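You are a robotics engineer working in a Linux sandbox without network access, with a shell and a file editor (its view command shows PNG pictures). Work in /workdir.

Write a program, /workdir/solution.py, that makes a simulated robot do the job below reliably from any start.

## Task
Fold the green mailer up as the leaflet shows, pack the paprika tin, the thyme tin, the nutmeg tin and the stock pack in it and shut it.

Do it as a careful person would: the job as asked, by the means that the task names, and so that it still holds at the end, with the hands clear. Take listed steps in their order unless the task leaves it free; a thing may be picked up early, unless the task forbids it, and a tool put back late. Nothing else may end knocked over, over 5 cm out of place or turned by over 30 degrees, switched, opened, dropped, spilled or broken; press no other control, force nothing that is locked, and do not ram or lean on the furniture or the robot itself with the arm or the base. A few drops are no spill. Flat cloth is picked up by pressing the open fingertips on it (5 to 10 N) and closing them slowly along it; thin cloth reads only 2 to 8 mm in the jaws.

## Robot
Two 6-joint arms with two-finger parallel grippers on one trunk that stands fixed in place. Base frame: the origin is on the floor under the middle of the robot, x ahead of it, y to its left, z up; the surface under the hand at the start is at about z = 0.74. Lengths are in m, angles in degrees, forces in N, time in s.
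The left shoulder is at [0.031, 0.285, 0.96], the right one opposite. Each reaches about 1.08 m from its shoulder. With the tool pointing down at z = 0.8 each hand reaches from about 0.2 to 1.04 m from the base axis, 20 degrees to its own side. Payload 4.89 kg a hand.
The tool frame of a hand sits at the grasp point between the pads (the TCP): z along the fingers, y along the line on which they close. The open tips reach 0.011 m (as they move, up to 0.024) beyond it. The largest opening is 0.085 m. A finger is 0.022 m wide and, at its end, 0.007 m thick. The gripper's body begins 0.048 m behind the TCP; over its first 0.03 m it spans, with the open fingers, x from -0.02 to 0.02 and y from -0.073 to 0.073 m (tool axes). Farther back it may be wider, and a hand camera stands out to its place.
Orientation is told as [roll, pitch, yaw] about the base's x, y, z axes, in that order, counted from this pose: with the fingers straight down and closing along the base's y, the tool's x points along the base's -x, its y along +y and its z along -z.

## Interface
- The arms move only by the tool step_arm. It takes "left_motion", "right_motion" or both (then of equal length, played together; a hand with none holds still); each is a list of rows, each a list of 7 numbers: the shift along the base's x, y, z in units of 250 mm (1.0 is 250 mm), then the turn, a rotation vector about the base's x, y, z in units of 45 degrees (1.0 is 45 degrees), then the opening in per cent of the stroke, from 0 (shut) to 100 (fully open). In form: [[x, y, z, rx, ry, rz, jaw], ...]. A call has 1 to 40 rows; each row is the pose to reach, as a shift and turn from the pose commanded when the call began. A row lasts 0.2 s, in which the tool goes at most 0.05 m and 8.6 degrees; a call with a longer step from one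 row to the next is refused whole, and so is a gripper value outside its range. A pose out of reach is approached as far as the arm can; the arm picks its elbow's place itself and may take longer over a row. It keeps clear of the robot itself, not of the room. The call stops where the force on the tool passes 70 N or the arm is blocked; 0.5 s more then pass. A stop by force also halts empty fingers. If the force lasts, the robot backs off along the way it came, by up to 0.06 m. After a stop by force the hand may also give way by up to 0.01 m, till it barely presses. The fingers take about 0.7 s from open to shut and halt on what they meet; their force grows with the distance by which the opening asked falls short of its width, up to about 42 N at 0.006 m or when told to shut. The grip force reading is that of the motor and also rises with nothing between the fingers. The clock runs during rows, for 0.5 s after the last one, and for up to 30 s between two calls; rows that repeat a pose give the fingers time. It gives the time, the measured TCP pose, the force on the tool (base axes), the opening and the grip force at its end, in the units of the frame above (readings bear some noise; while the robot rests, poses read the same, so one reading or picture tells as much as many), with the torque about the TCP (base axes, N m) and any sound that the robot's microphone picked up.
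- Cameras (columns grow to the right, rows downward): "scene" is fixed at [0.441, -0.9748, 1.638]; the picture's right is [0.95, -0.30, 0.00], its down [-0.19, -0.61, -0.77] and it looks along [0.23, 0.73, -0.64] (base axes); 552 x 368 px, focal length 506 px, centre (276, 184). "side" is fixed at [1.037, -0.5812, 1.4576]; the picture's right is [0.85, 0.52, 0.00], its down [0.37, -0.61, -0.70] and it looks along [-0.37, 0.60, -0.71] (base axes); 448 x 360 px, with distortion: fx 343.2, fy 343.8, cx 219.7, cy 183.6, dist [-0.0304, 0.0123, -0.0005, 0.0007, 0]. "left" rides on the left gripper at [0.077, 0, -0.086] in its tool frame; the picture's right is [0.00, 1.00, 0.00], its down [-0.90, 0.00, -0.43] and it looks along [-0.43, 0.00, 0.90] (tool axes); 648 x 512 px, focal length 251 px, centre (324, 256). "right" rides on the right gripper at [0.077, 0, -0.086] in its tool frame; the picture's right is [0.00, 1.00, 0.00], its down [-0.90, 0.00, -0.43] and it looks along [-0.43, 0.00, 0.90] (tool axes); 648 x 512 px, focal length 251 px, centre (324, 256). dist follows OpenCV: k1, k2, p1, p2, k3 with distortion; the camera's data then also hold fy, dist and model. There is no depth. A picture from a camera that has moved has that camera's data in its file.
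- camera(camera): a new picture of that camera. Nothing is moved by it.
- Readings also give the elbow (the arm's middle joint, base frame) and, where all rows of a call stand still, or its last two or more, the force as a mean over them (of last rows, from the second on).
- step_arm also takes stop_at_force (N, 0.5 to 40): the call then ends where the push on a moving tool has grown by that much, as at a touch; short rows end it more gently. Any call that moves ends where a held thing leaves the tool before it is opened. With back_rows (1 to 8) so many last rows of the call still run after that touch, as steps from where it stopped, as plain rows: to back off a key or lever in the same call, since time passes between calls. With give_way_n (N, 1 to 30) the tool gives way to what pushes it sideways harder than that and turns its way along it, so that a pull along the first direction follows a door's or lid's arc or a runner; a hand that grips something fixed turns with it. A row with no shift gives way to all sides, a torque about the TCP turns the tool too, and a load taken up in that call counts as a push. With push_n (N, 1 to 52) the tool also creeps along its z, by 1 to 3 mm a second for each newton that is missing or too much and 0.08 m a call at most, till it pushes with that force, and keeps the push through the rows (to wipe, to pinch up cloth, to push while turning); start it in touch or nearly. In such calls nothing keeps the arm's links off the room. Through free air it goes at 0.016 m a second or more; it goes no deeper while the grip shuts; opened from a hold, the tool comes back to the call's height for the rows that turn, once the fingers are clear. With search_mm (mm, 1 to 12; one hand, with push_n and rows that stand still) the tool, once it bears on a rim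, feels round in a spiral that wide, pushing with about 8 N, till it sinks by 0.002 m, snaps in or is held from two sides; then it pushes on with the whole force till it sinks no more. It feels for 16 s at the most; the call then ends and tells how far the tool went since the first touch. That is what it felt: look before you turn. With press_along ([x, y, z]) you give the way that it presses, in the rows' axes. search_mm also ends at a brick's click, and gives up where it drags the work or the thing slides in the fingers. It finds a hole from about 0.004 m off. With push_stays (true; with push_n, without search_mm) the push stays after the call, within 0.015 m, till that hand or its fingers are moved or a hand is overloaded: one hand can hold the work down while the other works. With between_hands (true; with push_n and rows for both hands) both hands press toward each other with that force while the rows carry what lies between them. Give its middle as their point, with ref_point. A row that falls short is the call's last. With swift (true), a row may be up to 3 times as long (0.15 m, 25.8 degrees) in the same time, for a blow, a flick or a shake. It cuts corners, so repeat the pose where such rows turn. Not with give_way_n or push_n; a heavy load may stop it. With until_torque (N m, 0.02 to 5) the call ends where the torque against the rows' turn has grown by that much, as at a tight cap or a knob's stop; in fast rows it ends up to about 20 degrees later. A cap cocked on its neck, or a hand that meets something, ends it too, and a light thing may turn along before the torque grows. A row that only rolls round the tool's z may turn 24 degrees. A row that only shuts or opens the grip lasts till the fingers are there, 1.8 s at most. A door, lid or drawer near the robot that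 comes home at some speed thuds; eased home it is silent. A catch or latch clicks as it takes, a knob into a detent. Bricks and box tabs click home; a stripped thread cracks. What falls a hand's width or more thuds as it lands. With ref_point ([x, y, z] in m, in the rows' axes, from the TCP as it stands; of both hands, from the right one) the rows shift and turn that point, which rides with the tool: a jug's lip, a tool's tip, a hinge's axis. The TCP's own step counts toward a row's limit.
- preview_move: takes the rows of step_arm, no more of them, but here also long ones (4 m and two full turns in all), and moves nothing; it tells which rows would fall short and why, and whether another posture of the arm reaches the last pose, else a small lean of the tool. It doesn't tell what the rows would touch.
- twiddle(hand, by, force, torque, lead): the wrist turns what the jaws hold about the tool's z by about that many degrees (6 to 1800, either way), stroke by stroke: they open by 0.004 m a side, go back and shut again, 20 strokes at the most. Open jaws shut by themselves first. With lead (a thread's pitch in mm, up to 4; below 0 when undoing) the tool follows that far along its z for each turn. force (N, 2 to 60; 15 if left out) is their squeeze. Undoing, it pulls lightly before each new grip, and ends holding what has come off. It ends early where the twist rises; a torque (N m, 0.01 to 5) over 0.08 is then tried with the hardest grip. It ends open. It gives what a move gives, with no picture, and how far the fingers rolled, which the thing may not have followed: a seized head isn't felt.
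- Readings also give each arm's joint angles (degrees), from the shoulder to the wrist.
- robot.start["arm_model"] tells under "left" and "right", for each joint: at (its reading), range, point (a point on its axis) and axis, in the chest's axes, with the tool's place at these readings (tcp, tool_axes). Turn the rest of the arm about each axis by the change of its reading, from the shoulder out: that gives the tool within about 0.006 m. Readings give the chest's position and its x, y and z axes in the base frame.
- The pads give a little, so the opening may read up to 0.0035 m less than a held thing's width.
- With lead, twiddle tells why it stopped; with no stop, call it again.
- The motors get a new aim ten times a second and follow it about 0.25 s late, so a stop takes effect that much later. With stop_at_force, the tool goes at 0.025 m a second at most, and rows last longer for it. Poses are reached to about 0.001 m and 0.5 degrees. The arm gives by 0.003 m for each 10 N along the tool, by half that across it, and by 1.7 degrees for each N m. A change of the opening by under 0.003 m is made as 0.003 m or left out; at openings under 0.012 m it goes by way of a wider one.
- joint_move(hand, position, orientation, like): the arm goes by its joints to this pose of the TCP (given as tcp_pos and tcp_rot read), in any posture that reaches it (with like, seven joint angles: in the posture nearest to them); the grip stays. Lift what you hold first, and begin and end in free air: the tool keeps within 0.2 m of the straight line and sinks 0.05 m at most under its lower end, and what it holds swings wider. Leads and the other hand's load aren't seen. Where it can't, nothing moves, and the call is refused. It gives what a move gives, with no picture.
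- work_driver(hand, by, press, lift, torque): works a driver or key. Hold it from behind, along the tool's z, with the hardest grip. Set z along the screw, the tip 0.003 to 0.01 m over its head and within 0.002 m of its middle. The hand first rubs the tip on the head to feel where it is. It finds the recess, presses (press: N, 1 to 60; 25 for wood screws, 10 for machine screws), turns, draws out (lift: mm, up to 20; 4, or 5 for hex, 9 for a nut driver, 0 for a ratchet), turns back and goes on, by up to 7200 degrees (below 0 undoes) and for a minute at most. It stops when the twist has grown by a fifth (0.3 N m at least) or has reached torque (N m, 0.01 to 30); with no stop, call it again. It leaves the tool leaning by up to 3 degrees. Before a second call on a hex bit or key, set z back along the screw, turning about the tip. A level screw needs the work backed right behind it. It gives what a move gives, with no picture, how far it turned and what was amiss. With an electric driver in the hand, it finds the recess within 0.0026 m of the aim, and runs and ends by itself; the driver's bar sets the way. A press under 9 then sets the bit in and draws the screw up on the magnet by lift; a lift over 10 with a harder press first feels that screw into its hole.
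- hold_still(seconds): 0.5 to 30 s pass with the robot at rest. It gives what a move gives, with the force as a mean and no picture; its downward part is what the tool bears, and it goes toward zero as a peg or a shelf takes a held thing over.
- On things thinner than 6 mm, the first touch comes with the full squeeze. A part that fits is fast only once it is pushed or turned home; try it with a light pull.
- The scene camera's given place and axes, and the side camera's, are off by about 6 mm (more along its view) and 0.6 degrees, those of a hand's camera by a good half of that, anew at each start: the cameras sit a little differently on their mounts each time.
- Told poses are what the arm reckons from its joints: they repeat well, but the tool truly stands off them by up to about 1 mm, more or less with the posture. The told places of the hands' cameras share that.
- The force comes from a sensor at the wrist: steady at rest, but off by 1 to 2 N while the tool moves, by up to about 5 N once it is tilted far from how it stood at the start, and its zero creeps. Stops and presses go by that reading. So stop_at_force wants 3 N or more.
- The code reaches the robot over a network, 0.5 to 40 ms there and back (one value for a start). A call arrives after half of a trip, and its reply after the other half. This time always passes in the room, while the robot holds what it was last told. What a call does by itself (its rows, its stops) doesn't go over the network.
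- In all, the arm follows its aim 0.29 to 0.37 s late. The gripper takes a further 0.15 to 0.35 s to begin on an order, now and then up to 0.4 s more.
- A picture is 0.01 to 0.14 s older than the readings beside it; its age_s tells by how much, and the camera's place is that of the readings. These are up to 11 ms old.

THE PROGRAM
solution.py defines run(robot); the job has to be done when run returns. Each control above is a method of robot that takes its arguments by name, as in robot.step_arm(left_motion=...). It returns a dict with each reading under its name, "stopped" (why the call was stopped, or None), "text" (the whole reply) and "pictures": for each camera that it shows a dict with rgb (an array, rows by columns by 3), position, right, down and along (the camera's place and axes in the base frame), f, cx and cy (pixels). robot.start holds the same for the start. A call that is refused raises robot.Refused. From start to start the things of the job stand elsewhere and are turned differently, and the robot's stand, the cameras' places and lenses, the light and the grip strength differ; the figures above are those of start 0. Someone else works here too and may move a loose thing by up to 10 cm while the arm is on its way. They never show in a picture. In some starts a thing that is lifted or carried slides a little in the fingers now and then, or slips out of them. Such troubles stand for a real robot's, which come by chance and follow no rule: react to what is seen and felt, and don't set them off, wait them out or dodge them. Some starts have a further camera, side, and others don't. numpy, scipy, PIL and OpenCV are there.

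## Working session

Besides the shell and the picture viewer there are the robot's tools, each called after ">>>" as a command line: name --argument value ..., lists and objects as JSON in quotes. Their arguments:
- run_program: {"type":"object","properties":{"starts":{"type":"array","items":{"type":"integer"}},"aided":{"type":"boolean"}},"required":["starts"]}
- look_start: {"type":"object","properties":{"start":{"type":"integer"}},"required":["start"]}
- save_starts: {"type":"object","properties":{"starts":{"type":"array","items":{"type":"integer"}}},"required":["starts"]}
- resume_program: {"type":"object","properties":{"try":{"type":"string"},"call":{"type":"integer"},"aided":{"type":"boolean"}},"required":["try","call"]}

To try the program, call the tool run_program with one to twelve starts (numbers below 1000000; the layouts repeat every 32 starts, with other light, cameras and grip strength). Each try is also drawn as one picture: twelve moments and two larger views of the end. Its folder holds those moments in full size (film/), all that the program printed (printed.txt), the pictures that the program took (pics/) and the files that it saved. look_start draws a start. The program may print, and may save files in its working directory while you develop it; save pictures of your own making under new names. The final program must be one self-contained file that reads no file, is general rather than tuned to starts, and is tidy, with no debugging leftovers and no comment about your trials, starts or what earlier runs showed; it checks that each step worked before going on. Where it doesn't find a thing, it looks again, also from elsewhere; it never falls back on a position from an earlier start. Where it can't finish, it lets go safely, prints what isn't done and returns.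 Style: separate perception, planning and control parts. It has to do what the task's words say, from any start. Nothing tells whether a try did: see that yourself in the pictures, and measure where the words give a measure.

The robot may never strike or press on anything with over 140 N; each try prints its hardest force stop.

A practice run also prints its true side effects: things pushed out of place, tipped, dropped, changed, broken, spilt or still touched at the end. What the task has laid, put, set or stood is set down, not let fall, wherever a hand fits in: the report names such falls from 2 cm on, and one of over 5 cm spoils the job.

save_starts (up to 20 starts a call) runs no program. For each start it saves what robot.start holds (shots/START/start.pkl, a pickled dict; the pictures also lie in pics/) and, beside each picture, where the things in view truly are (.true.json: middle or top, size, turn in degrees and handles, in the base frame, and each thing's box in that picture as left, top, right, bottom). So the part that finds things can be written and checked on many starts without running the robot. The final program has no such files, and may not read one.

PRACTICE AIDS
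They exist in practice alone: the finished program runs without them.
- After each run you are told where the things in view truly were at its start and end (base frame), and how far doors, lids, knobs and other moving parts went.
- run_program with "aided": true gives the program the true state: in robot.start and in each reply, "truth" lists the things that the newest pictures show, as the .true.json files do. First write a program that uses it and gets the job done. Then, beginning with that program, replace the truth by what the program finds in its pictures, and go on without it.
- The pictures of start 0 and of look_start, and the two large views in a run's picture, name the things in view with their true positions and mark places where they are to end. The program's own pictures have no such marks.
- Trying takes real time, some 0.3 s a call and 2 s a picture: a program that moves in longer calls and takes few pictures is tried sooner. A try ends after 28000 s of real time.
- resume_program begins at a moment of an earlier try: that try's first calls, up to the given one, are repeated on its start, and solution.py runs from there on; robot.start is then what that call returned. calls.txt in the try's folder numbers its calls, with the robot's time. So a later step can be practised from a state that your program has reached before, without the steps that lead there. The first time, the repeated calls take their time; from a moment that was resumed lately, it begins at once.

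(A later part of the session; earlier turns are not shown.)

```bash
cd /workdir && cat src/4_control.py
```

```text
# ======================================================================================
# Control
# ======================================================================================

class Blocked(Failure):
    """A hand met something, or could not get to its pose."""


class Dropped(Failure):
    """A carried thing left the fingers."""


class Arms:
    """The two hands, moved through poses in the table frame."""

    def __init__(self, robot):
        self.robot, self.reading = robot, robot.start
        self.clicks = 0
        self.carrying = None
        self.aims = {side: self.measured(side) for side in SIDES}
        self.trails = {side: [] for side in SIDES}

    def call(self, control, **arguments):
        try:
            reply = getattr(self.robot, control)(**arguments)
        except self.robot.Refused as refusal:
            raise Blocked(f"the robot refused a call ({refusal})") from refusal
        if "left_tcp_pos" in reply:
            self.reading = reply
        self.clicks += str(reply.get("heard", "")).count("click")
        return reply

    def read(self, side, key):
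        return self.reading[f"{NAME[side]}_{key}"]

    def measured(self, side):
        axes = Rotation.from_euler("xyz", self.read(side, "tcp_rot"), degrees=True).as_matrix() * (-1, 1, -1)
        pose = Pose(table_point(self.read(side, "tcp_pos")), BASE_TO_TABLE @ axes, OPEN)
        return pose.opened(1000 * self.read(side, "width"))

    def settle(self, side):
        """Reckon the next rows from where the hand truly is."""
        self.aims[side] = self.measured(side).opened(self.aims[side].opening)

    def motions(self, rows):
        def row(aim, pose):
            spin = Rotation.from_matrix(pose.axes @ aim.axes.T).as_rotvec(degrees=True)
            values = (*(pose.point - aim.point) @ BASE_TO_TABLE / 250, *spin @ BASE_TO_TABLE / 45, pose.opening / OPEN * 100)
            return [float(value) for value in values]

        return {f"{NAME[side]}_motion": [row(self.aims[side], poses[side]) for poses in rows] for side in rows[0]}

    def move(self, paths, step=40.0, swing=8.0, **options):
        """Take one or both hands through their paths. True if a touch ended the move."""
        rows = rows_along(self.aims, paths, step, swing)
        while rows:
            batch = rows[:40]
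            stopped = self.call("step_arm", **self.motions(batch), **options)["stopped"]
            if stopped:
                gaps = [sum(np.linalg.norm(row[side].point - self.measured(side).point) for side in row) for row in batch]
                batch = batch[:np.argmin(gaps) + 1]
            rows = rows[len(batch):]
            for side in paths:
                self.aims[side] = batch[-1][side]
                self.trails[side] += [row[side] for row in batch]
            astray = any(np.linalg.norm(self.aims[side].point - self.measured(side).point) > 20 for side in paths)
            if stopped or astray or "push_n" in options:
                for side in paths:
                    self.settle(side)
            if stopped and "left the tool" in stopped:
                if self.carrying in paths:
                    raise Dropped("a thing slipped out of the fingers")
                rows = rows_along(self.aims, {side: [row[side] for row in batch[-1:] + rows] for side in paths}, step, swing)
            elif stopped and "stop_at_force" in options:
                return True
            elif stopped or astray:
                raise Blocked(stopped or "a hand fell short of its pose")
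        return False

    def run(self, side, *strokes):
        touched = False
        for stroke in strokes:
            options = {} if stroke.stop is None else {"stop_at_force": stroke.stop}
            touched = self.move({side: stroke.poses}, stroke.step, stroke.swing, **options)
            if stroke.dwell:
                self.call("hold_still", seconds=stroke.dwell)
        return touched

    def reaches(self, side, poses):
        rows = [{side: pose} for pose in poses]
        return "fall short" not in self.call("preview_move", **self.motions(rows))["text"]

    def press(self, side, force):
        self.move({side: [self.aims[side]]}, push_n=force, push_stays=True, press_along=[0, 0, -1])

    def lift(self, sides, height):
        """Take pressing hands straight up."""
        self.move({side: [self.aims[side].shifted(z=15), self.aims[side].shifted(z=height)] for side in sides})
        for side in sides:
            self.settle(side)

    def mark(self):
        self.trails = {side: [self.aims[side]] for side in SIDES}

    def retrace(self, side):
        """Go back the way the hand came since the last mark."""
        with suppress(Blocked):
            self.move({side: self.trails[side][::-1]})
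        self.settle(side)

    def grips(self, side):
        return self.read(side, "gripper_force") > 6


class Job:
    """The steps of the job. Each one looks at what it has done, and tries again where that falls short."""

    def __init__(self, robot):
        self.arms = Arms(robot)
        self.trims = {side: np.zeros(6) for side in SIDES}
        self.first_views = [View(side, robot.start["pictures"][NAME[side]], self.trims[side]) for side in SIDES]
        self.mailer = Mailer(Frame(0, 730, 0))
        self.edge = None
        self.things = {}
        self.packed = {}

    def steps(self):
        return [("find the mailer and the things", self.survey),
                ("make room on the table", self.make_room),
                ("fold up the back wall", self.fold_back_wall),
                ("fold up the front wall", self.fold_front_wall),
                ("fold in the ears", self.fold_ears),
                ("roll in the side walls", self.roll_side_walls),
                ("move the box on to the table", self.carry_box),
                ("pack the things", self.pack_things),
                ("fold the lid's tuck and wings", self.fold_lid_flaps),
                ("shut the lid", self.shut_lid)]

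    # ---- Looking ----------------------------------------------------------------------

    def views_from(self, poses):
        self.arms.move({side: [pose] * 2 for side, pose in poses.items()})
        for side in poses:
            self.arms.settle(side)
        self.arms.mark()
        return [View(side, self.arms.call("camera", camera=NAME[side])["pictures"][NAME[side]], self.trims[side])
                for side in poses]

    def table_views(self, number):
        return self.views_from({side: table_lookout(side, number) for side in SIDES})

    def lookout(self, side, number=0):
        x, y, _ = self.mailer.frame.outward((0, 40, 0))
        return mailer_lookout(side, number).on(Frame(np.clip(x, WORK_LINE - 30, WORK_LINE + 30), min(y, 800) - 40, self.edge.yaw))

    def survey(self):
        views = list(self.first_views)
        for number in range(4):
            views += self.table_views(number)
            if number == 0:
                continue
            self.mailer = refine(search(self.mailer, views, 250, 180), views, trims=list(self.trims.values()))
            self.edge = find_table_edge(views)
            if self.edge and agreement(self.mailer, views) > 0.7:
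                return self.find_things(HUES, views[2:])
        raise Failure("the mailer or the table's edge is not to be seen")

    def find_things(self, names, views=()):
        """Find these things on the table, in the views given or else in new ones."""
        missing, numbers = list(names), [0, 2, 3, 1]
        while missing and numbers:
            views = views or self.table_views(numbers.pop(0))
            for name in list(missing):
                thing = find_thing(name, views, (-620, 620), (self.edge.y, self.edge.y + 460))
                if thing:
                    self.things[name] = thing
                    missing.remove(name)
            views = ()
        if missing:
            raise Failure(f"the {missing[0]} is not to be seen")

    def inspect(self, ranges=None, expected=None):
        """Look at the mailer with both hands. The creases of ranges may have moved within them."""
        ranges = ranges or {}
        self.mailer = self.mailer.folded(expected or {})
        for number in range(3):
            views = self.views_from({side: self.lookout(side, number) for side in SIDES})
            fit = follow(self.mailer, views, ranges)
            if agreement(fit, views) < 0.75:
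                fits = [fit, follow(search(self.mailer, views, 110, 27), views, ranges)]
                fit = max(fits, key=lambda mailer: agreement(mailer, views))
            if agreement(fit, views) > 0.5:
                self.mailer = fit
                return
        raise Failure("the mailer does not look as it should")

    # ---- Working on the mailer --------------------------------------------------------

    @contextmanager
    def holding(self, hold):
        touch = hold.touch.on(self.mailer.frame)
        try:
            self.arms.move({hold.side: [touch.shifted(z=z) for z in (hold.height, 27, 14, 11)]})
            self.arms.run(hold.side, Stroke([touch.shifted(z=-7)], step=2, stop=3))
            self.arms.press(hold.side, hold.force)
            yield
        finally:
            self.arms.lift([hold.side], hold.height)

    def perform(self, side, strokes):
        """Run strokes that are given in the mailer's frame; a blocked hand goes back the way it came."""
        try:
            self.arms.run(side, *(stroke.on(self.mailer.frame) for stroke in strokes))
        except Blocked:
            self.arms.retrace(side)
            return False
        return True

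    def work(self, hold, strokes):
        with self.holding(hold):
            return self.perform(-hold.side, strokes)

    def crease(self, name, least, aim, first, most, fold_to):
        """Overfold a crease, further each time, till it no longer springs back below the least fold."""
        top = first
        for _ in range(3):
            fold_to(top)
            if self.mailer.fold(name) >= least:
                return
            top = min(most, top + (aim - self.mailer.fold(name)) / 0.6)
        if self.mailer.fold(name) < least - 8:
            raise Failure(f"the {name} springs back to {self.mailer.fold(name):.0f} degrees")

    def slide(self, berth):
        """Press on the mailer with both hands and slide it, till it lies as it should at the table's edge."""
        for _ in range(10):
            if berth.reached(self.mailer.frame, self.edge):
                return
            frames = berth.pull(self.mailer.frame, self.edge)
            paths = {side: berth.pressing_poses(side, frames) for side in SIDES}
            self.arms.move({side: [path[0].shifted(z=z) for z in (100, 25, 7)] for side, path in paths.items()})
            self.arms.move({side: [path[0].shifted(z=-2)] for side, path in paths.items()}, step=3)
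            try:
                self.arms.move({side: [self.arms.aims[side]] * 3 for side in SIDES}, push_n=10)
                self.arms.move({side: path[1:] for side, path in paths.items()}, step=20, swing=6, push_n=10)
            finally:
                self.arms.lift(SIDES, 70)
            self.mailer = replace(self.mailer, frame=frames[-1])
            self.inspect()
        raise Failure("the mailer does not slide to the table's edge")

    def fold_back_wall(self):
        for _ in range(3):
            self.slide(BLANK_AT_EDGE)
            self.lift_lid()
            self.inspect({"back wall": (0, 70)}, {"back wall": 45})
            if self.mailer.fold("back wall") > 25:
                break
        else:
            raise Failure("the lid does not come off the table")

        def fold_to(top):
            self.work(FLAP_HOLD, back_wall_fold(self.mailer.fold("back wall"), top))
            self.inspect({"back wall": (40, 100)}, {"back wall": 84, "left back ear": -8, "right back ear": -8})

        self.crease("back wall", 79, 86, 155, 165, fold_to)

    def lift_lid(self):
        approach, strokes = seesaw()
        self.arms.move({side: [pose.on(self.mailer.frame) for pose in path] for side, path in approach.items()})
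        if all(self.perform(side, [stroke]) for side, stroke in strokes):
            self.work(LID_HOLD, lid_lift())
        else:
            self.arms.retrace(LEFT)
            self.arms.retrace(RIGHT)

    def fold_front_wall(self):
        def fold_to(top):
            self.slide(FRONT_WALL_OVER_EDGE)
            self.work(FRONT_WALL_HOLD, front_wall_fold(self.mailer.fold("front wall"), top))
            self.inspect({"front wall": (0, 100)}, {"front wall": 85, "left front ear": -10, "right front ear": -10})

        self.crease("front wall", 79, 86, 152, 162, fold_to)

    def fold_ears(self):
        for side in (RIGHT, LEFT):
            ears = {end: part(side, name) for end, name in ((1, "back ear"), (-1, "front ear"))}
            for top in (153, 158, 162):
                loose = [end for end, name in ears.items() if self.mailer.fold(name) < 68]
                if loose:
                    self.work(floor_hold(-side), [stroke for end in loose for stroke in ear_fold(side, end, top)])
                    self.inspect({"back wall": (66, 94), "front wall": (66, 94), **{name: (-20, 112) for name in ears.values()}},
                                 {ears[end]: 88 for end in loose})
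            if min(self.mailer.fold(name) for name in ears.values()) < 58:
                raise Failure(f"a {NAME[side]} ear does not stay folded in")
        sagging = [end for end, name in ((1, "back wall"), (-1, "front wall")) if self.mailer.fold(name) < 79]
        if sagging:
            self.work(floor_hold(LEFT), [stroke for end in sagging for stroke in wall_nudge(end)])
            self.inspect({"back wall": (66, 94), "front wall": (66, 94)})

    def roll_side_walls(self):
        self.make_room()
        self.slide(SIDE_FLAPS_OVER_EDGE)
        for side in (RIGHT, LEFT):
            self.roll_side_wall(side)

    def roll_side_wall(self, side):
        outer, top, inner = (part(side, name) for name in ("outer wall", "wall top", "inner wall"))
        standing = {outer: 90, top: 85, inner: 95, part(side, "front ear"): 90, part(side, "back ear"): 90}
        for _ in range(3):
            clicks = self.arms.clicks
            with self.holding(floor_hold(-side)):
                strokes = flap_lift(side) if self.mailer.fold(outer) < 20 else []
                strokes += wall_top_crease(side) if self.mailer.fold(top) < 30 else []
                if self.perform(side, strokes + wall_roll(side)):
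                    for y, force in ((0, 18), (28, 22), (-22, 22)):
                        if self.arms.clicks < clicks + 2:
                            self.perform(side, wall_seat(side, y, force))
            if self.arms.clicks > clicks:
                self.inspect({outer: (30, 94), "back wall": (76, 94), "front wall": (76, 94)}, standing)
                if self.mailer.fold(outer) > 80:
                    return
            self.inspect({outer: (0, 94), top: (0, 100), inner: (0, 110)}, {outer: 50, top: 55, inner: 30})
        raise Failure(f"the {NAME[side]} wall's tabs do not click into their slots")

    def carry_box(self):
        """Pinch both side walls, and slide the box wholly on to the table."""
        start = self.mailer.frame
        goal = Frame(WORK_LINE, max(self.edge.y + 88, 640), BOX_YAW)
        for poses, frame, step in (([(110, 40), (100, 40), (35, 40)], start, 40), ([(33, 0)] * 4, start, 40),
                                   ([(34, 0), (33, 0)], goal, 20), ([(33, 35)] * 3 + [(105, 35)], goal, 40)):
            self.arms.move({side: [wall_pinch(side, *pose).on(frame) for pose in poses] for side in SIDES}, step)
        self.mailer = replace(self.mailer, frame=goal)
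        self.inspect({"back wall": (84, 94), "lid": (-8, 8)}, {"back wall": 90, "front wall": 90})
        if self.mailer.frame.y < self.edge.y + 62:
            raise Failure("the box still hangs over the table's edge")

    # ---- Moving the things ------------------------------------------------------------

    def others(self, name):
        return [thing for other, thing in self.things.items() if other != name and other not in self.packed]

    def take(self, name, tilts, any_way=False):
        """Look closely at a thing, grip it and lift it off the table. Gives the hand and its grasp."""
        for _ in range(6):
            thing = self.things[name]
            side = RIGHT if thing.frame.x > 0 else LEFT
            obstacles = [other.footprint for other in self.others(name)]
            if self.mailer.fold("right outer wall") > 45:
                obstacles.append(Footprint(self.mailer.frame, (110, 66)))
            grasp = next((grasp for grasp in grasps(thing, obstacles, tilts, any_way)
                          if self.arms.reaches(side, [grasp.hover(thing.place), grasp.at(thing.place)])), None)
            if grasp is None:
                raise Failure(f"the {name} lies out of reach")
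            views = self.views_from({side: grasp.hover(thing.place)})
            seen = find_thing(name, views, *((middle - 140, middle + 140) for middle in thing.place))
            if seen is None:
                self.find_things([name])
                continue
            self.things[name] = seen
            twist = wrap(seen.frame.yaw - thing.frame.yaw, 180)
            if np.linalg.norm(seen.place - thing.place) < 15 and abs(twist) < 12:
                grasp = replace(grasp, spin=grasp.spin + twist)
                if self.grip(side, grasp.at(seen.place), grasp.width):
                    return side, grasp
        raise Failure(f"the {name} cannot be gripped")

    def grip(self, side, pose, width):
        wide = pose.opened(width + 24)
        if not self.arms.run(side, Stroke([wide.withdrawn(45), wide.withdrawn(22)]), Stroke([wide], step=5, stop=6)):
            self.arms.run(side, Stroke([pose] * 4))
            if self.arms.grips(side):
                self.arms.carrying = side
                return True
        self.arms.run(side, Stroke([self.arms.aims[side].opened(wide.opening)] * 3 + [wide.withdrawn(80)]))
        return False

    def deliver(self, side, path, rest, width):
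        """Carry the gripped thing along a path, lower it till it stands and let go. False if it slips out."""
        try:
            self.arms.run(side, Stroke(path + [rest.shifted(z=14)], step=30))
            arrived = self.arms.grips(side)
            if arrived:
                self.arms.run(side, Stroke([rest.shifted(z=-3)], step=3, stop=4))
        except Dropped:
            arrived = False
        self.arms.carrying = None
        loose = self.arms.aims[side].opened(width + 6)
        self.arms.run(side, Stroke([loose] * 3), Stroke([loose.shifted(z=max(10, 80 - loose.point[2]))]))
        return arrived

    def make_room(self):
        """Set aside the things that lie where the blank or the hands will pass."""
        flat = self.mailer.fold("back wall") < 20
        frames = BLANK_AT_EDGE.sweep(self.mailer.frame, self.edge) if flat else [self.mailer.frame]
        fresh, moved = flat, []
        for _ in range(14):
            names = [name for name, thing in self.things.items() if in_the_way(thing, frames, self.edge)]
            if names:
                name = max(names, key=lambda name: abs(self.things[name].frame.x) - 500 * moved.count(name))
                self.set_aside(name, frames)
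                fresh = False
                moved.append(name)
            elif fresh:
                break
            else:
                self.find_things(HUES)
                fresh = True
        else:
            raise Failure("there is no room to fold the mailer")
        self.inspect()

    def set_aside(self, name, frames):
        side, grasp = self.take(name, (0, 15, 28), any_way=True)
        thing = self.things[name]
        place = parking_place(thing, self.others(name), frames, self.edge)
        turned = replace(grasp, spin=grasp.spin - thing.frame.yaw if name == STOCK else grasp.spin)
        path = [grasp.at(thing.place, CARRY_HEIGHT), turned.at(place, CARRY_HEIGHT)]
        if self.deliver(side, path, turned.at(place), grasp.width):
            self.things[name] = Thing(name, Frame(*place))
        else:
            self.find_things([name])

    def pack_things(self):
        tins = [name for name in HUES if name != STOCK]
        for name, slot in [*zip(tins, TIN_SLOTS), (STOCK, STOCK_SLOT)]:
            for _ in range(5):
                if name not in self.packed:
                    self.pack(name, slot)
            if name not in self.packed:
                raise Failure(f"the {name} does not get into the box")
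        self.inspect()

    def pack(self, name, slot):
        slot = free_slot(slot, name, list(self.packed.values()))
        side, grasp = self.take(name, (slot.tilt,))
        frame, square = self.mailer.frame, replace(grasp, spin=0.0)
        way = [((side * 240, slot.place[1] - 10), CARRY_HEIGHT), ((side * 180, slot.place[1]), 72), (slot.place, 72)]
        path = [grasp.at(self.things[name].place, CARRY_HEIGHT)] + [square.at(*spot).on(frame) for spot in way]
        arrived = self.deliver(side, path, square.at(slot.place, CARD + slot.level).on(frame), grasp.width)
        if arrived and slot.pushed_to:
            self.perform(side, tin_push(slot))
        self.look_inside(side, [*self.packed, name])
        self.arms.move({side: [self.lookout(side)]})
        if name not in self.packed:
            self.find_things([name])
            self.inspect()

    def look_inside(self, side, names):
        """Note where these things lie in the mailer, in its frame."""
        frame = self.mailer.frame
        views = self.views_from({side: inside_lookout().on(frame)})
        for name in names:
            thing = find_thing(name, views, (frame.x - 100, frame.x + 100), (frame.y - 60, frame.y + 60), CARD)
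            if thing:
                x, y, _ = frame.inward(thing.frame.origin)
                if abs(x) < 85 and abs(y) < 48:
                    self.packed[name] = Thing(name, Frame(x, y, thing.frame.yaw - frame.yaw))

    # ---- The lid ----------------------------------------------------------------------

    def fold_lid_flaps(self):
        def fold_tuck(top):
            self.work(rim_hold(LEFT), tuck_fold(self.mailer.fold("tuck"), top))
            self.inspect({"tuck": (0, 100), "lid": (-8, 8)}, {"tuck": 60})

        self.crease("tuck", 50, 60, 105, 125, fold_tuck)
        for side in (RIGHT, LEFT):
            def fold_wing(top, side=side):
                self.work(rim_hold(-side), wing_fold(side, 49 * cos_sin(top)[1] - 1))
                self.inspect({part(side, "wing"): (0, 112), "lid": (-8, 8)}, {part(side, "wing"): 90})

            self.crease(part(side, "wing"), 85, 92, 159, 165, fold_wing)

    def shut_lid(self):
        inside = {"lid": 90, "tuck": 90, "left wing": 90, "right wing": 90}
        for _ in range(4):
            if self.mailer.fold("lid") < 70:
                entry, home = lid_close(LEFT)
                if self.work(rim_hold(RIGHT), entry):
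                    self.arms.move({RIGHT: [self.lookout(RIGHT)]})
                    self.perform(LEFT, home)
            else:
                self.perform(LEFT, lid_press(LEFT))
            self.inspect({"lid": (0, 96)}, inside)
            if self.mailer.fold("lid") > 86:
                return
        raise Failure("the lid does not stay shut")

    def let_go(self):
        """Set down what is carried, and take both hands up."""
        with suppress(Failure):
            side = self.arms.carrying
            if side:
                self.arms.carrying = None
                self.arms.run(side, Stroke([self.arms.aims[side].shifted(z=-90)], step=4, stop=4))
                self.arms.run(side, Stroke([self.arms.aims[side].opened(self.arms.aims[side].opening + 12)] * 3))
            self.arms.move({side: [aim.shifted(z=max(0, 150 - aim.point[2]))] for side, aim in self.arms.aims.items()})


def run(robot):
    job = Job(robot)
    steps = job.steps()
    for number, (_, step) in enumerate(steps):
        try:
            step()
        except Failure as failure:
            job.let_go()
            print(f"Stopped, as {failure}. Not done: {'; '.join(title for title, _ in steps[number:])}.")
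            return
    print("The mailer is folded, packed and shut.")
```

```bash
cd /workdir && cat src/devwrap.py resume.py build ed.py mont.py lg
```

```text
# ---- dev only ----
import builtins, pickle, time, os, traceback
DEV = dict(truth=False, resume=None, stop=None, verbose=True, save=True)
_log = open('log.txt', 'w'); _t0 = time.time(); T = {}; FRESH = set(); N = [0]; SEEN = {}; PICS = {}; J = []
np.set_printoptions(precision=1, suppress=True, linewidth=200)
def log(*a): builtins.print(*a, file=_log, flush=True)
def ab(n): return ''.join(w[0] for w in n.split()).upper()
def note(r):
    if 'truth' in r:
        t = r['truth']; t = t['things'] if isinstance(t, dict) else t; FRESH.clear()
        for x in t:
            n = x['name'].replace('green mailer ', '').replace('lid wing', 'wing').replace('tuck flap', 'tuck'); T[n] = x; FRESH.add(n)
def true_mailer():
    m = T['green mailer']; c = table_point(m['centre']); a = m['yaw'] + 90; num = den = 0
    for n, k in {'left outer wall': (-103.3, 0), 'right outer wall': (103.3, 0), 'front wall': (0, -59), 'back wall': (0, 59)}.items():
        if n in FRESH:
            d = (turn(Z, a).T @ (table_point(T[n]['pivot']) - c))[:2]; num += k[0] * d[1] - k[1] * d[0]; den += k[0]**2 + k[1]**2
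    return Mailer(Frame(c[0], c[1], wrap(a + np.clip(np.degrees(num / (den + 1e4)), -.5, .5))), {n: T[n]['now'] for n in PANELS if n in T and 'now' in T[n]})
def f0(v): return ','.join('%.0f' % x for x in v)
def show(tag, sides=SIDES):
    job = J[0]; A = job.arms; fr = job.mailer.frame; s = '#%d %s t%.0f' % (N[0], tag, A.reading['time'])
    for side in sides:
        p = A.measured(side); s += ' %s(%s)F(%s)w%.0f' % (NAME[side][0], f0(fr.inward(p.point + p.axes[:, 2] * tip_reach(p.opening))), f0(fr.axes.T @ BASE_TO_TABLE @ A.read(side, 'force')), p.opening)
    if T:
        m = true_mailer(); tilt = T['green mailer']['tilt']; s += ' M(%s,%.1f)%s' % (f0(fr.inward(m.frame.origin)[:2]), wrap(m.frame.yaw - fr.yaw), ' tilt%s' % tilt if tilt else '')
        for n, v in m.folds.items():
            if abs(v - SEEN.get(n, 0)) > 2.5: SEEN[n] = v; s += ' %s=%.0f' % (ab(n), v)
    log(s)
_call = Arms.call
def call(self, control, **kw):
    r = _call(self, control, **kw); N[0] += 1; note(r)
    if control == 'camera': PICS[kw['camera']] = r['pictures'][kw['camera']]
    if r.get('heard'): log('   heard', r['heard'])
    if r.get('stopped') and 'changed by' not in r['stopped']: log('   stopped #%d' % N[0], r['stopped'][:110])
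    if control == 'preview_move' and 'short' in r['text']: log('   preview', r['text'][:120])
    return r
Arms.call = call
_move = Arms.move
def move(self, paths, *a, **kw):
    import sys; f = sys._getframe(1); 
    while f.f_code.co_name in ('run', '<genexpr>', 'perform', 'work'): f = f.f_back
    try: return _move(self, paths, *a, **kw)
    except Failure as e: log('   !!', repr(e)[:160]); raise
    finally:
        if DEV['verbose'] and f.f_code.co_name not in ('views_from', 'lift', 'press'): show(f.f_code.co_name[:9], list(paths))
Arms.move = move
_views = Job.views_from
def views_from(self, poses):
    v = _views(self, poses); LAST[:] = [{s: PICS[NAME[s]] for s in poses}]; return v
LAST = []; Job.views_from = views_from
def dump(kind, **kw):
    if DEV['save']:
        pics = {s: {**p, 'rgb': cv2.imencode('.png', p['rgb'])[1]} for s, p in LAST[0].items()}
        pickle.dump(dict(pics=pics, trims=J[0].trims, T=T, fresh=set(FRESH), **kw), open('%s_%03d.pkl' % (kind, N[0]), 'wb'))
def plain(m): return (m.frame.x, m.frame.y, m.frame.yaw, dict(m.folds))
_follow = follow
def follow(mailer, views, ranges):
    t = time.time(); fit = _follow(mailer, views, ranges)
    dump('look', expected=plain(mailer), ranges=ranges, truth=plain(true_mailer()) if T else None)
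    s = 'LOOK #%d agree %.2f at(%.0f,%.0f,%.1f) %.1fs' % (N[0], agreement(fit, views), fit.frame.x, fit.frame.y, fit.frame.yaw, time.time() - t)
    if T:
        m = true_mailer(); s += ' err(%.1f,%.1f,%.1f)' % (*m.frame.inward(fit.frame.origin)[:2], wrap(fit.frame.yaw - m.frame.yaw))
        s += ''.join(' %s=%.0f/%.0f' % (ab(n), fit.fold(n), m.fold(n)) for n in PANELS if n in ranges or abs(fit.fold(n) - m.fold(n)) > 6)
    else: s += ''.join(' %s=%.0f' % (ab(n), fit.fold(n)) for n in ranges)
    log(s); return fit
_inspect = Job.inspect
def inspect(self, *a, **kw):
    try: _inspect(self, *a, **kw)
    except Failure:
        if not DEV['truth']: raise
    if DEV['truth']: self.mailer = true_mailer()
    checkpoint(self, None)
Job.inspect = inspect
_find = find_thing
def find_thing(name, views, xs, ys, foot=0.0):
    g = _find(name, views, xs, ys, foot); s = '  see #%d %s %s' % (N[0], name[:5], g and f0([*g.place, g.frame.yaw]))
    if len(views) == 1: dump('thing' + name[0], name=name, xs=xs, ys=ys, foot=foot)
    if name in T:
        t = Thing(name, Frame(*table_point(T[name]['centre'])[:2], wrap(T[name]['yaw'] + 90, 180) if name == STOCK else 0))
        s += ' err %s' % f0([*(g.place - t.place), wrap(g.frame.yaw - t.frame.yaw, 180)]) if g else ' true %s' % f0(t.place)
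        if T[name]['tilt']: s += ' tilt %s' % T[name]['tilt']
    log(s); return g
def checkpoint(job, number):
    if number is not None: STEP[0] = number
    st = dict(number=STEP[0], mailer=plain(job.mailer), edge=job.edge and (job.edge.x, job.edge.y, job.edge.yaw), trims=job.trims, T=T,
              things={k: (t.frame.x, t.frame.y, t.frame.yaw) for k, t in job.things.items()}, packed={k: (t.frame.x, t.frame.y, t.frame.yaw) for k, t in job.packed.items()})
    pickle.dump(st, open('state_%03d.pkl' % N[0], 'wb'))
STEP = [0]
def run(robot):
    first = 0; note(robot.start)
    if DEV['resume']:
        st = pickle.loads(DEV['resume']); N[0] = DEV['call'] + 1; T.update({**st['T'], **T} if 'truth' in robot.start else {}); r = robot.hold_still(seconds=0.5)
        class Proxy:
            start = {**r, 'pictures': {n: dict(position=np.zeros(3), right=X, down=Y, along=Z, f=1, cx=1, cy=1, rgb=np.ones((20, 20, 3))) for n in ('left', 'right')}}
            def __getattr__(self, k): return getattr(robot, k)
        job = Job(Proxy()); first = DEV.get('step', st['number']); job.mailer = Mailer(Frame(*st['mailer'][:3]), st['mailer'][3]); job.edge = Frame(*st['edge']); job.trims = st['trims']
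        job.things = {k: Thing(k, Frame(*v)) for k, v in st['things'].items()}; job.packed = {k: Thing(k, Frame(*v)) for k, v in st['packed'].items()}
    else: job = Job(robot)
    J.append(job)
    for number, (title, step) in enumerate(job.steps()):
        if number < first: continue
        if DEV['stop'] == number: break
        checkpoint(job, number); log('=== %d %s #%d t%.0f wall %.0f' % (number, title, N[0], job.arms.reading['time'], time.time() - _t0))
        try: step()
        except Failure as failure:
            log('FAILED', failure); print('FAILED', title, failure); job.let_go(); break
        except Exception: log(traceback.format_exc()); print('CRASH', traceback.format_exc()[-400:]); break
        if number == 0:
            m = job.mailer.frame; log('edge', job.edge, 'mailer', f0([m.x, m.y, m.yaw]), 'trims', *job.trims.values())
            if T: show('survey')
    else: print('all done')
    log('END #%d t%.0f wall %.0f' % (N[0], job.arms.reading['time'], time.time() - _t0))
# resume.py RUN CALL [statements]: build a dev solution that goes on from that checkpoint
import sys,glob,subprocess
d=glob.glob('runs/%03d_*'%int(sys.argv[1]))[0]; c=int(sys.argv[2]); b=open(f'{d}/state_{c:03d}.pkl','rb').read()
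subprocess.run(['./build','dev',f"DEV.update(resume={b!r}, call={c})",*sys.argv[3:]]); print(d.split('/')[1],c)
#!/bin/bash
# ./build            -> plain solution.py ;  ./build dev [python statements] -> with the logging wrapper
cd /workdir
cat src/1_geometry.py src/2_perception.py src/3_planning.py src/4_control.py > solution.py
if [ "$1" = dev ]; then cat src/devwrap.py >> solution.py; shift; for l in "$@"; do echo "$l" >> solution.py; done; fi
python3 -c "import ast;ast.parse(open('solution.py').read())"
class Ed:
    def __init__(s,n): import glob; s.f=glob.glob(f'/workdir/src/{n}*')[0]; s.s=open(s.f).read()
    def rep(s,a,b,n=1):
        assert s.s.count(a)==n,(s.s.count(a),a); s.s=s.s.replace(a,b); return s
    def span(s,a,b,new):
        i=s.s.index(a); j=s.s.index(b,i+1) if b else len(s.s); s.s=s.s[:i]+new+s.s[j:]; return s
    def __enter__(s): return s
    def __exit__(s,t,*a):
        if t is None: open(s.f,'w').write(s.s)
import sys,cv2,glob,numpy as np
# usage: mont.py run out cols scale name...
run=glob.glob('runs/%03d_*'%int(sys.argv[1]))[0]; cols=int(sys.argv[2]); sc=float(sys.argv[3]); ims=[]
fs=[]
for n in sys.argv[4:]:
    crop=None
    if ':' in n: n,crop=n.split(':'); crop=[int(x) for x in crop.split(',')]
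    fs+=[(f,crop) for f in sorted(glob.glob(f'{run}/pics/{n}*.png') if not n.startswith('film') else glob.glob(f'{run}/{n}*.png'))]
for f,crop in fs:
    im=cv2.imread(f)
    if crop: im=im[crop[1]:crop[3],crop[0]:crop[2]]
    im=cv2.resize(im,None,fx=sc,fy=sc,interpolation=cv2.INTER_CUBIC if sc>1 else cv2.INTER_AREA)
    im=(255*(im/255.)**0.75).astype('u1')
    cv2.putText(im,f.split('/')[-1][:-4],(3,14),0,.5,(0,0,255),1); ims.append(im)
h=max(i.shape[0] for i in ims); w=max(i.shape[1] for i in ims)
ims=[np.pad(i,((0,h-i.shape[0]),(0,w-i.shape[1]),(0,0))) for i in ims]
while len(ims)%cols: ims.append(ims[0]*0)
cv2.imwrite('pics/m.png',np.vstack([np.hstack(ims[i:i+cols]) for i in range(0,len(ims),cols)]))
#!/bin/bash
d=$(ls -d /workdir/runs/* | tail -1); echo $d; cat $d/log.txt | cut -c1-${1:-230}
```

```bash
cd /workdir && sed -n '/=== 4/,$p' runs/042_start5/log.txt | cut -c1-200
```

```text
=== 4 fold in the ears #123 t224 wall 319
#124 holding t229 l(-40,-11,14)F(-0,0,1)w0 M(0,0,-0.1)
#125 holding t231 l(-40,-12,7)F(-0,1,2)w0 M(0,0,-0.1)
#127 fold_ears t234 r(149,97,21)F(2,-1,2)w0 M(0,0,0.0)
#128 fold_ears t237 r(101,20,18)F(3,-0,1)w0 M(0,0,0.0) BW=86 RBE=101
#129 fold_ears t238 r(69,30,17)F(2,-1,1)w0 M(0,0,0.0) BW=81 RBE=149
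#131 fold_ears t246 r(163,33,34)F(3,-1,2)w0 M(0,1,0.0) RBE=87
#132 fold_ears t250 r(149,-99,21)F(2,-1,2)w0 M(0,1,0.0)
#133 fold_ears t252 r(102,-21,18)F(2,-1,1)w0 M(0,1,-0.1) RFE=104
#134 fold_ears t254 r(69,-31,17)F(1,-0,1)w0 M(0,1,-0.1) FW=82 RFE=154
#136 fold_ears t261 r(164,-34,32)F(1,-0,1)w0 M(0,1,-0.1) RFE=90
LOOK #140 agree 0.87 at(15,694,0.8) 1.0s err(-0.0,0.6,-0.1) FW=85/81 BW=78/79 RFE=90/90 RBE=85/87
#141 holding t271 r(40,-12,14)F(0,-0,2)w0 M(0,0,0.1)
#142 holding t273 r(40,-12,7)F(1,0,2)w0 M(0,0,0.1)
#144 fold_ears t277 l(-150,98,20)F(-1,1,2)w0 M(0,0,0.0)
#145 fold_ears t280 l(-101,21,17)F(-2,0,0)w0 M(0,0,0.0) BW=85 LBE=99
#146 fold_ears t281 l(-71,32,16)F(-2,-0,-0)w0 M(0,0,0.0) BW=80 LBE=149
#148 fold_ears t289 l(-163,34,33)F(-1,0,0)w0 M(0,1,0.0) LBE=87
#149 fold_ears t292 l(-151,-99,20)F(-1,1,1)w0 M(0,1,0.0)
#150 fold_ears t294 l(-103,-20,16)F(-2,0,0)w0 M(0,1,0.0) FW=86 LFE=102
#151 fold_ears t295 l(-70,-30,16)F(-1,2,0)w0 M(0,1,0.0) FW=82 LFE=153
#153 fold_ears t302 l(-165,-33,31)F(-1,1,1)w0 M(0,1,0.0) LFE=89
LOOK #157 agree 0.87 at(15,694,0.9) 0.8s err(0.2,-0.1,0.0) FW=78/80 BW=79/79 LFE=84/89 LBE=85/87
=== 5 roll in the side walls #157 t307 wall 447
  see #160 papri -346,766,0 err -1,2,0
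  see #160 nutme 443,647,0 err 23,-11,0
  see #160 stock 361,746,-76 err -4,0,-3
  see #160 thyme -321,878,0 err -1,1,0
LOOK #163 agree 0.89 at(15,694,0.9) 0.2s err(0.1,-0.2,-0.0)
#164 slide t318 l(-170,16,10)F(0,0,0)w25 r(170,14,10)F(-1,0,0)w24 M(0,0,0.0)
#165 slide t319 l(-170,16,3)F(0,-1,5)w25 r(170,14,3)F(0,-1,5)w24 M(0,0,0.0)
#166 slide t321 l(-170,16,3)F(-0,-2,11)w25 r(170,14,3)F(-0,-2,9)w24 M(0,0,0.0)
#167 slide t322 l(-171,-27,3)F(-1,3,9)w25 r(169,-36,3)F(0,4,7)w24 M(-2,-41,-1.1)
LOOK #171 agree 0.62 at(14,652,-0.1) 0.1s err(0.1,-0.0,-0.1)
LOOK #171 agree 0.62 at(14,652,-0.1) 0.1s err(0.1,-0.0,-0.1)
#172 slide t329 l(-170,14,10)F(0,0,0)w25 r(170,15,10)F(-0,1,1)w24 M(0,0,0.0)
#173 slide t330 l(-170,14,3)F(0,-0,5)w25 r(170,15,3)F(0,-1,5)w24 M(0,0,0.0)
#174 slide t331 l(-170,14,3)F(-0,-2,10)w25 r(170,15,3)F(0,-2,9)w24 M(0,0,0.0)
#175 slide t333 l(-169,11,3)F(-0,4,10)w25 r(171,10,3)F(-0,5,11)w24 M(1,-4,-0.4)
LOOK #179 agree 0.64 at(15,647,-0.2) 0.2s err(-0.3,-0.3,0.0)
LOOK #179 agree 0.65 at(15,647,-0.2) 0.2s err(-0.3,-0.4,0.0)
#180 holding t342 l(-40,-13,14)F(-1,1,0)w0 M(0,0,0.1)
#181 holding t343 l(-40,-12,7)F(-1,1,1)w0 M(0,0,0.1)
#183 roll_side t347 r(179,-57,-30)F(2,-1,0)w0 M(0,0,-0.2)
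#184 roll_side t349 r(179,-57,8)F(2,-1,-1)w0 M(-0,1,0.2) ROW=18
#185 roll_side t352 r(127,-57,70)F(3,-0,0)w0 M(-0,2,1.1) ROW=78
#187 roll_side t355 r(178,-56,15)F(1,-0,1)w0 M(-0,2,1.1) ROW=40
#188 roll_side t356 r(240,-70,34)F(1,-0,1)w0 M(-0,2,1.0)
#189 roll_side t358 r(190,0,42)F(2,-2,3)w0 M(-0,2,1.1)
#190 roll_side t360 r(107,-0,78)F(4,-2,3)w0 M(-0,2,1.1) RBE=89 ROW=89
#191 roll_side t363 r(79,1,64)F(7,-4,15)w0 M(-0,2,1.1) RFE=128 RBE=119 ROW=96 RWT=71 RIW=9
#193 roll_side t368 r(189,1,42)F(2,-2,3)w0 M(-0,3,1.1) FW=78 RFE=90 ROW=52 RWT=38 RIW=2
#194 roll_side t370 r(191,0,44)F(3,-2,3)w48 M(-0,3,1.1) RBE=87
#195 roll_side t371 r(149,0,48)F(3,-1,3)w57 M(-0,3,1.1) ROW=55
#196 roll_side t372 r(121,-0,52)F(3,-2,3)w66 M(-0,3,1.1) ROW=76 RWT=42
#197 roll_side t374 r(94,-0,51)F(3,-1,3)w66 M(-0,3,1.1) RFE=97 RBE=97 ROW=92 RWT=52
#198 roll_side t375 r(81,0,44)F(2,-1,4)w64 M(-0,3,1.1) RFE=105 RBE=105 RWT=69 RIW=17
#199 roll_side t376 r(77,0,33)F(1,0,4)w59 M(-0,3,1.1) RFE=102 RBE=102 RWT=58 RIW=54
#200 roll_side t378 r(81,0,25)F(-1,-1,2)w48 M(-0,3,1.1) RFE=96 RBE=96 RIW=76
#201 roll_side t380 r(88,1,22)F(-1,0,4)w44 M(-0,3,1.1) RFE=92 RBE=92 RWT=53 RIW=91
#202 roll_side t381 r(94,0,20)F(-1,0,6)w37 M(-0,3,1.1) RWT=50 RIW=107
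   stopped #203 stopped in row 2 (right hand): the held thing left the tool; the commanded pose is now the measured one
#204 roll_side t383 r(96,0,19)F(-0,1,2)w37 M(-0,3,1.1)
#205 roll_side t385 r(97,0,19)F(1,1,3)w29 M(-0,3,1.1) RIW=113
#206 roll_side t387 r(97,-0,19)F(3,1,4)w22 M(-0,3,1.1) FW=81 RWT=52
#207 roll_side t389 r(99,0,20)F(4,1,2)w13 M(-0,3,1.1) RIW=121
   stopped #208 stopped in row 2 (right hand): the held thing left the tool; the commanded pose is now the measured one
#209 roll_side t391 r(100,-0,20)F(6,-2,2)w10 M(-0,3,0.9) RWT=59
#210 roll_side t392 r(99,-0,20)F(2,-1,-3)w12 M(-0,3,0.9)
#211 roll_side t394 r(100,0,20)F(5,0,-5)w9 M(-0,3,1.1)
#212 roll_side t396 r(100,0,21)F(-1,-1,1)w35 M(-0,3,1.1) ROW=89 RWT=56 RIW=104
#213 roll_side t397 r(99,-0,93)F(-0,0,0)w35 M(-0,3,1.0) RFE=87 RBE=87 RWT=38 RIW=70
#214 roll_side t399 r(98,0,68)F(-0,0,2)w0 M(-0,3,1.1) ROW=53
#215 roll_side t401 r(97,0,63)F(0,-1,3)w0 M(-0,3,1.1) RIW=77
#216 roll_side t401 r(99,-0,94)F(-0,-0,0)w0 M(-0,3,1.1) RIW=70
#217 roll_side t403 r(99,28,68)F(0,-0,1)w0 M(-0,3,1.1)
#218 roll_side t405 r(99,28,62)F(-1,-1,4)w0 M(-0,3,1.1) RIW=78
#219 roll_side t406 r(99,28,94)F(-0,-1,0)w0 M(-0,3,1.1) RIW=70
#220 roll_side t407 r(99,-23,67)F(0,0,1)w0 M(-0,3,1.1) RIW=74
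#221 roll_side t409 r(99,-22,62)F(-0,-1,4)w0 M(-0,3,1.1) BW=83 RIW=78
#222 roll_side t410 r(99,-23,94)F(-0,0,0)w0 M(-0,3,1.1) RIW=70
LOOK #226 agree 0.57 at(13,647,0.2) 0.8s err(-0.9,-2.1,-0.7) ROW=49/51 RWT=58/38 RIW=36/70
LOOK #226 agree 0.56 at(13,647,0.3) 0.7s err(-0.9,-1.9,-0.6) ROW=49/51 RWT=58/38 RIW=37/70
#227 holding t421 l(-40,-12,14)F(-0,1,0)w0 M(0,0,-0.1)
#228 holding t423 l(-40,-12,7)F(-0,1,1)w0 M(0,0,-0.1)
#230 roll_side t426 r(191,-1,45)F(2,-3,3)w48 M(0,1,0.0)
#231 roll_side t428 r(150,-1,49)F(3,-2,3)w57 M(0,1,-0.1)
#232 roll_side t430 r(121,-0,52)F(3,-2,3)w66 M(0,1,-0.1)
#233 roll_side t431 r(94,1,51)F(4,-1,3)w66 M(0,1,-0.1) ROW=67
#234 roll_side t432 r(81,0,42)F(3,-1,0)w64 M(0,1,-0.1) ROW=83
#235 roll_side t434 r(79,0,32)F(2,-0,2)w59 M(0,1,-0.1) RWT=41 RIW=75
#236 roll_side t436 r(83,1,24)F(3,2,1)w50 M(0,1,-0.1) RWT=28 RIW=98
#237 roll_side t439 r(89,0,20)F(-0,3,-2)w47 M(1,1,-0.1) ROW=87 RWT=18 RIW=119
#238 roll_side t441 r(92,-0,18)F(-7,2,-5)w45 M(1,1,-0.2) RBE=90 RWT=9 RIW=134
   stopped #239 stopped in row 2 (right hand): the held thing left the tool; the commanded pose is now the measured one
   stopped #240 stopped in row 1 (right hand): the held thing left the tool; the commanded pose is now the measured one
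#241 roll_side t444 r(96,0,19)F(3,-0,3)w35 M(1,1,-0.1) RFE=90 ROW=90 RWT=42 RIW=116
#242 roll_side t446 r(98,0,18)F(4,-0,4)w28 M(1,1,-0.1) RWT=46
#243 roll_side t448 r(97,0,19)F(4,1,2)w22 M(1,1,-0.2)
#244 roll_side t449 r(98,0,19)F(3,1,2)w14 M(1,1,-0.2) RWT=51 RIW=122
#245 roll_side t451 r(100,-0,20)F(3,1,-0)w10 M(1,1,-0.2) RWT=58
#246 roll_side t453 r(100,-0,20)F(-3,-2,-2)w11 M(1,1,-0.2)
#247 roll_side t454 r(101,-0,20)F(2,0,-3)w9 M(1,1,-0.2)
#248 roll_side t458 r(101,0,20)F(-1,0,2)w35 M(1,1,-0.2) RWT=49 RIW=112
#249 roll_side t458 r(100,0,90)F(-1,0,0)w35 M(1,1,-0.2) RFE=88 RBE=87 RWT=32 RIW=76
#250 roll_side t460 r(99,-0,67)F(0,-0,1)w0 M(1,1,-0.3) ROW=53 RIW=80
#251 roll_side t462 r(99,1,62)F(-1,-1,3)w0 M(1,1,-0.3) RIW=85
#252 roll_side t463 r(99,-1,94)F(-0,-0,0)w0 M(1,1,-0.2) RIW=76
#253 roll_side t464 r(99,27,68)F(-0,-0,1)w0 M(1,1,-0.3) RIW=80
#254 roll_side t466 r(99,28,62)F(0,-1,4)w0 M(1,1,-0.3) FW=84 RIW=85
#255 roll_side t467 r(100,27,94)F(-0,-0,0)w0 M(1,1,-0.2) RIW=76
#256 roll_side t469 r(100,-23,67)F(-0,-0,1)w0 M(1,1,-0.2) RIW=80
#257 roll_side t471 r(99,-22,62)F(-0,-1,2)w0 M(1,1,-0.2) RIW=85
#258 roll_side t472 r(100,-23,94)F(-0,-0,0)w0 M(1,1,-0.2) RIW=76
LOOK #262 agree 0.82 at(14,649,0.4) 1.4s err(-0.4,-1.4,-0.5) ROW=50/51 RWT=59/32 RIW=40/76
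#263 holding t481 l(-40,-12,15)F(-0,0,0)w0 M(0,0,0.0)
#264 holding t483 l(-40,-12,7)F(-0,1,1)w0 M(0,0,-0.2)
#266 roll_side t486 r(191,-1,45)F(3,-2,3)w48 M(0,0,-0.2)
#267 roll_side t488 r(150,-1,49)F(3,-2,3)w57 M(0,0,-0.2)
#268 roll_side t489 r(121,-1,53)F(3,-2,3)w66 M(0,0,-0.2)
#269 roll_side t490 r(94,-1,52)F(3,-2,2)w66 M(0,0,-0.2) ROW=69
#270 roll_side t492 r(80,-1,43)F(3,-1,0)w64 M(0,0,-0.2) ROW=85
#271 roll_side t493 r(79,-0,34)F(4,-1,1)w60 M(0,0,-0.2) RIW=82
#272 roll_side t494 r(83,-0,25)F(5,-0,-0)w50 M(0,0,-0.2) RWT=14 RIW=110
#273 roll_side t496 r(88,0,20)F(0,3,-2)w47 M(0,0,-0.1) ROW=88 RWT=0 RIW=134
#274 roll_side t498 r(92,-1,17)F(-5,3,-3)w46 M(1,-0,-0.6) RBE=90 RIW=139
#275 roll_side t499 r(94,-1,16)F(-10,3,-5)w45 M(2,-0,-0.7)
#276 roll_side t500 r(93,-1,16)F(-12,4,-5)w45 M(3,-0,-0.9)
#277 roll_side t502 r(92,-1,17)F(-15,2,-7)w45 M(4,1,-1.0) RIW=134
#278 roll_side t503 r(92,-1,18)F(-18,2,-5)w45 M(6,1,-1.1) RWT=4 RIW=131
#279 roll_side t505 r(92,-1,18)F(-23,2,-6)w44 M(7,1,-1.1) RIW=128
#280 roll_side t506 r(93,-2,18)F(-23,3,-8)w44 M(9,1,-1.5)
#281 roll_side t508 r(94,-2,19)F(-17,2,-7)w43 M(9,1,-1.5) tilt1
#282 roll_side t510 r(95,-2,19)F(-1,-0,0)w35 M(4,1,-1.3) RWT=36 RIW=116
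#283 roll_side t512 r(100,-0,93)F(-0,1,-0)w35 M(4,1,-1.2) RBE=87 RWT=22 RIW=82
#284 roll_side t514 r(100,-1,69)F(0,-0,2)w0 M(4,1,-1.2) ROW=53 RIW=88
#285 roll_side t516 r(99,0,62)F(-0,-4,19)w0 M(4,1,-1.2) RWT=25 RIW=94
#286 roll_side t517 r(99,-0,95)F(0,-0,1)w0 M(4,1,-1.2) RWT=22 RIW=82
#287 roll_side t518 r(100,27,69)F(1,0,1)w0 M(4,1,-1.2) RIW=89
#288 roll_side t520 r(99,28,62)F(-1,-6,20)w0 M(4,1,-1.2) RWT=25 RIW=95
#289 roll_side t521 r(100,27,96)F(0,-0,0)w0 M(4,1,-1.3) RWT=22 RIW=82
#290 roll_side t523 r(100,-23,69)F(0,-0,1)w0 M(4,1,-1.3) RIW=89
#291 roll_side t525 r(99,-22,62)F(-1,-6,20)w0 M(4,1,-1.3) RWT=25 RIW=94
#292 roll_side t526 r(100,-22,95)F(0,-1,1)w0 M(4,1,-1.3) ROW=50 RWT=22 RIW=82
LOOK #296 agree 0.73 at(17,651,0.1) 1.1s err(0.1,0.9,0.4) ROW=74/50 RWT=54/22 RIW=31/82
LOOK #296 agree 0.72 at(17,651,0.1) 0.7s err(0.1,0.9,0.4) ROW=71/50 RWT=57/22 RIW=31/82
FAILED the right wall's tabs do not click into their slots
#297 let_go t534 l(-219,-21,151)F(-1,1,1)w85 r(212,-20,150)F(1,-1,2)w85 M(0,0,0.0)
END #297 t534 wall 845
```

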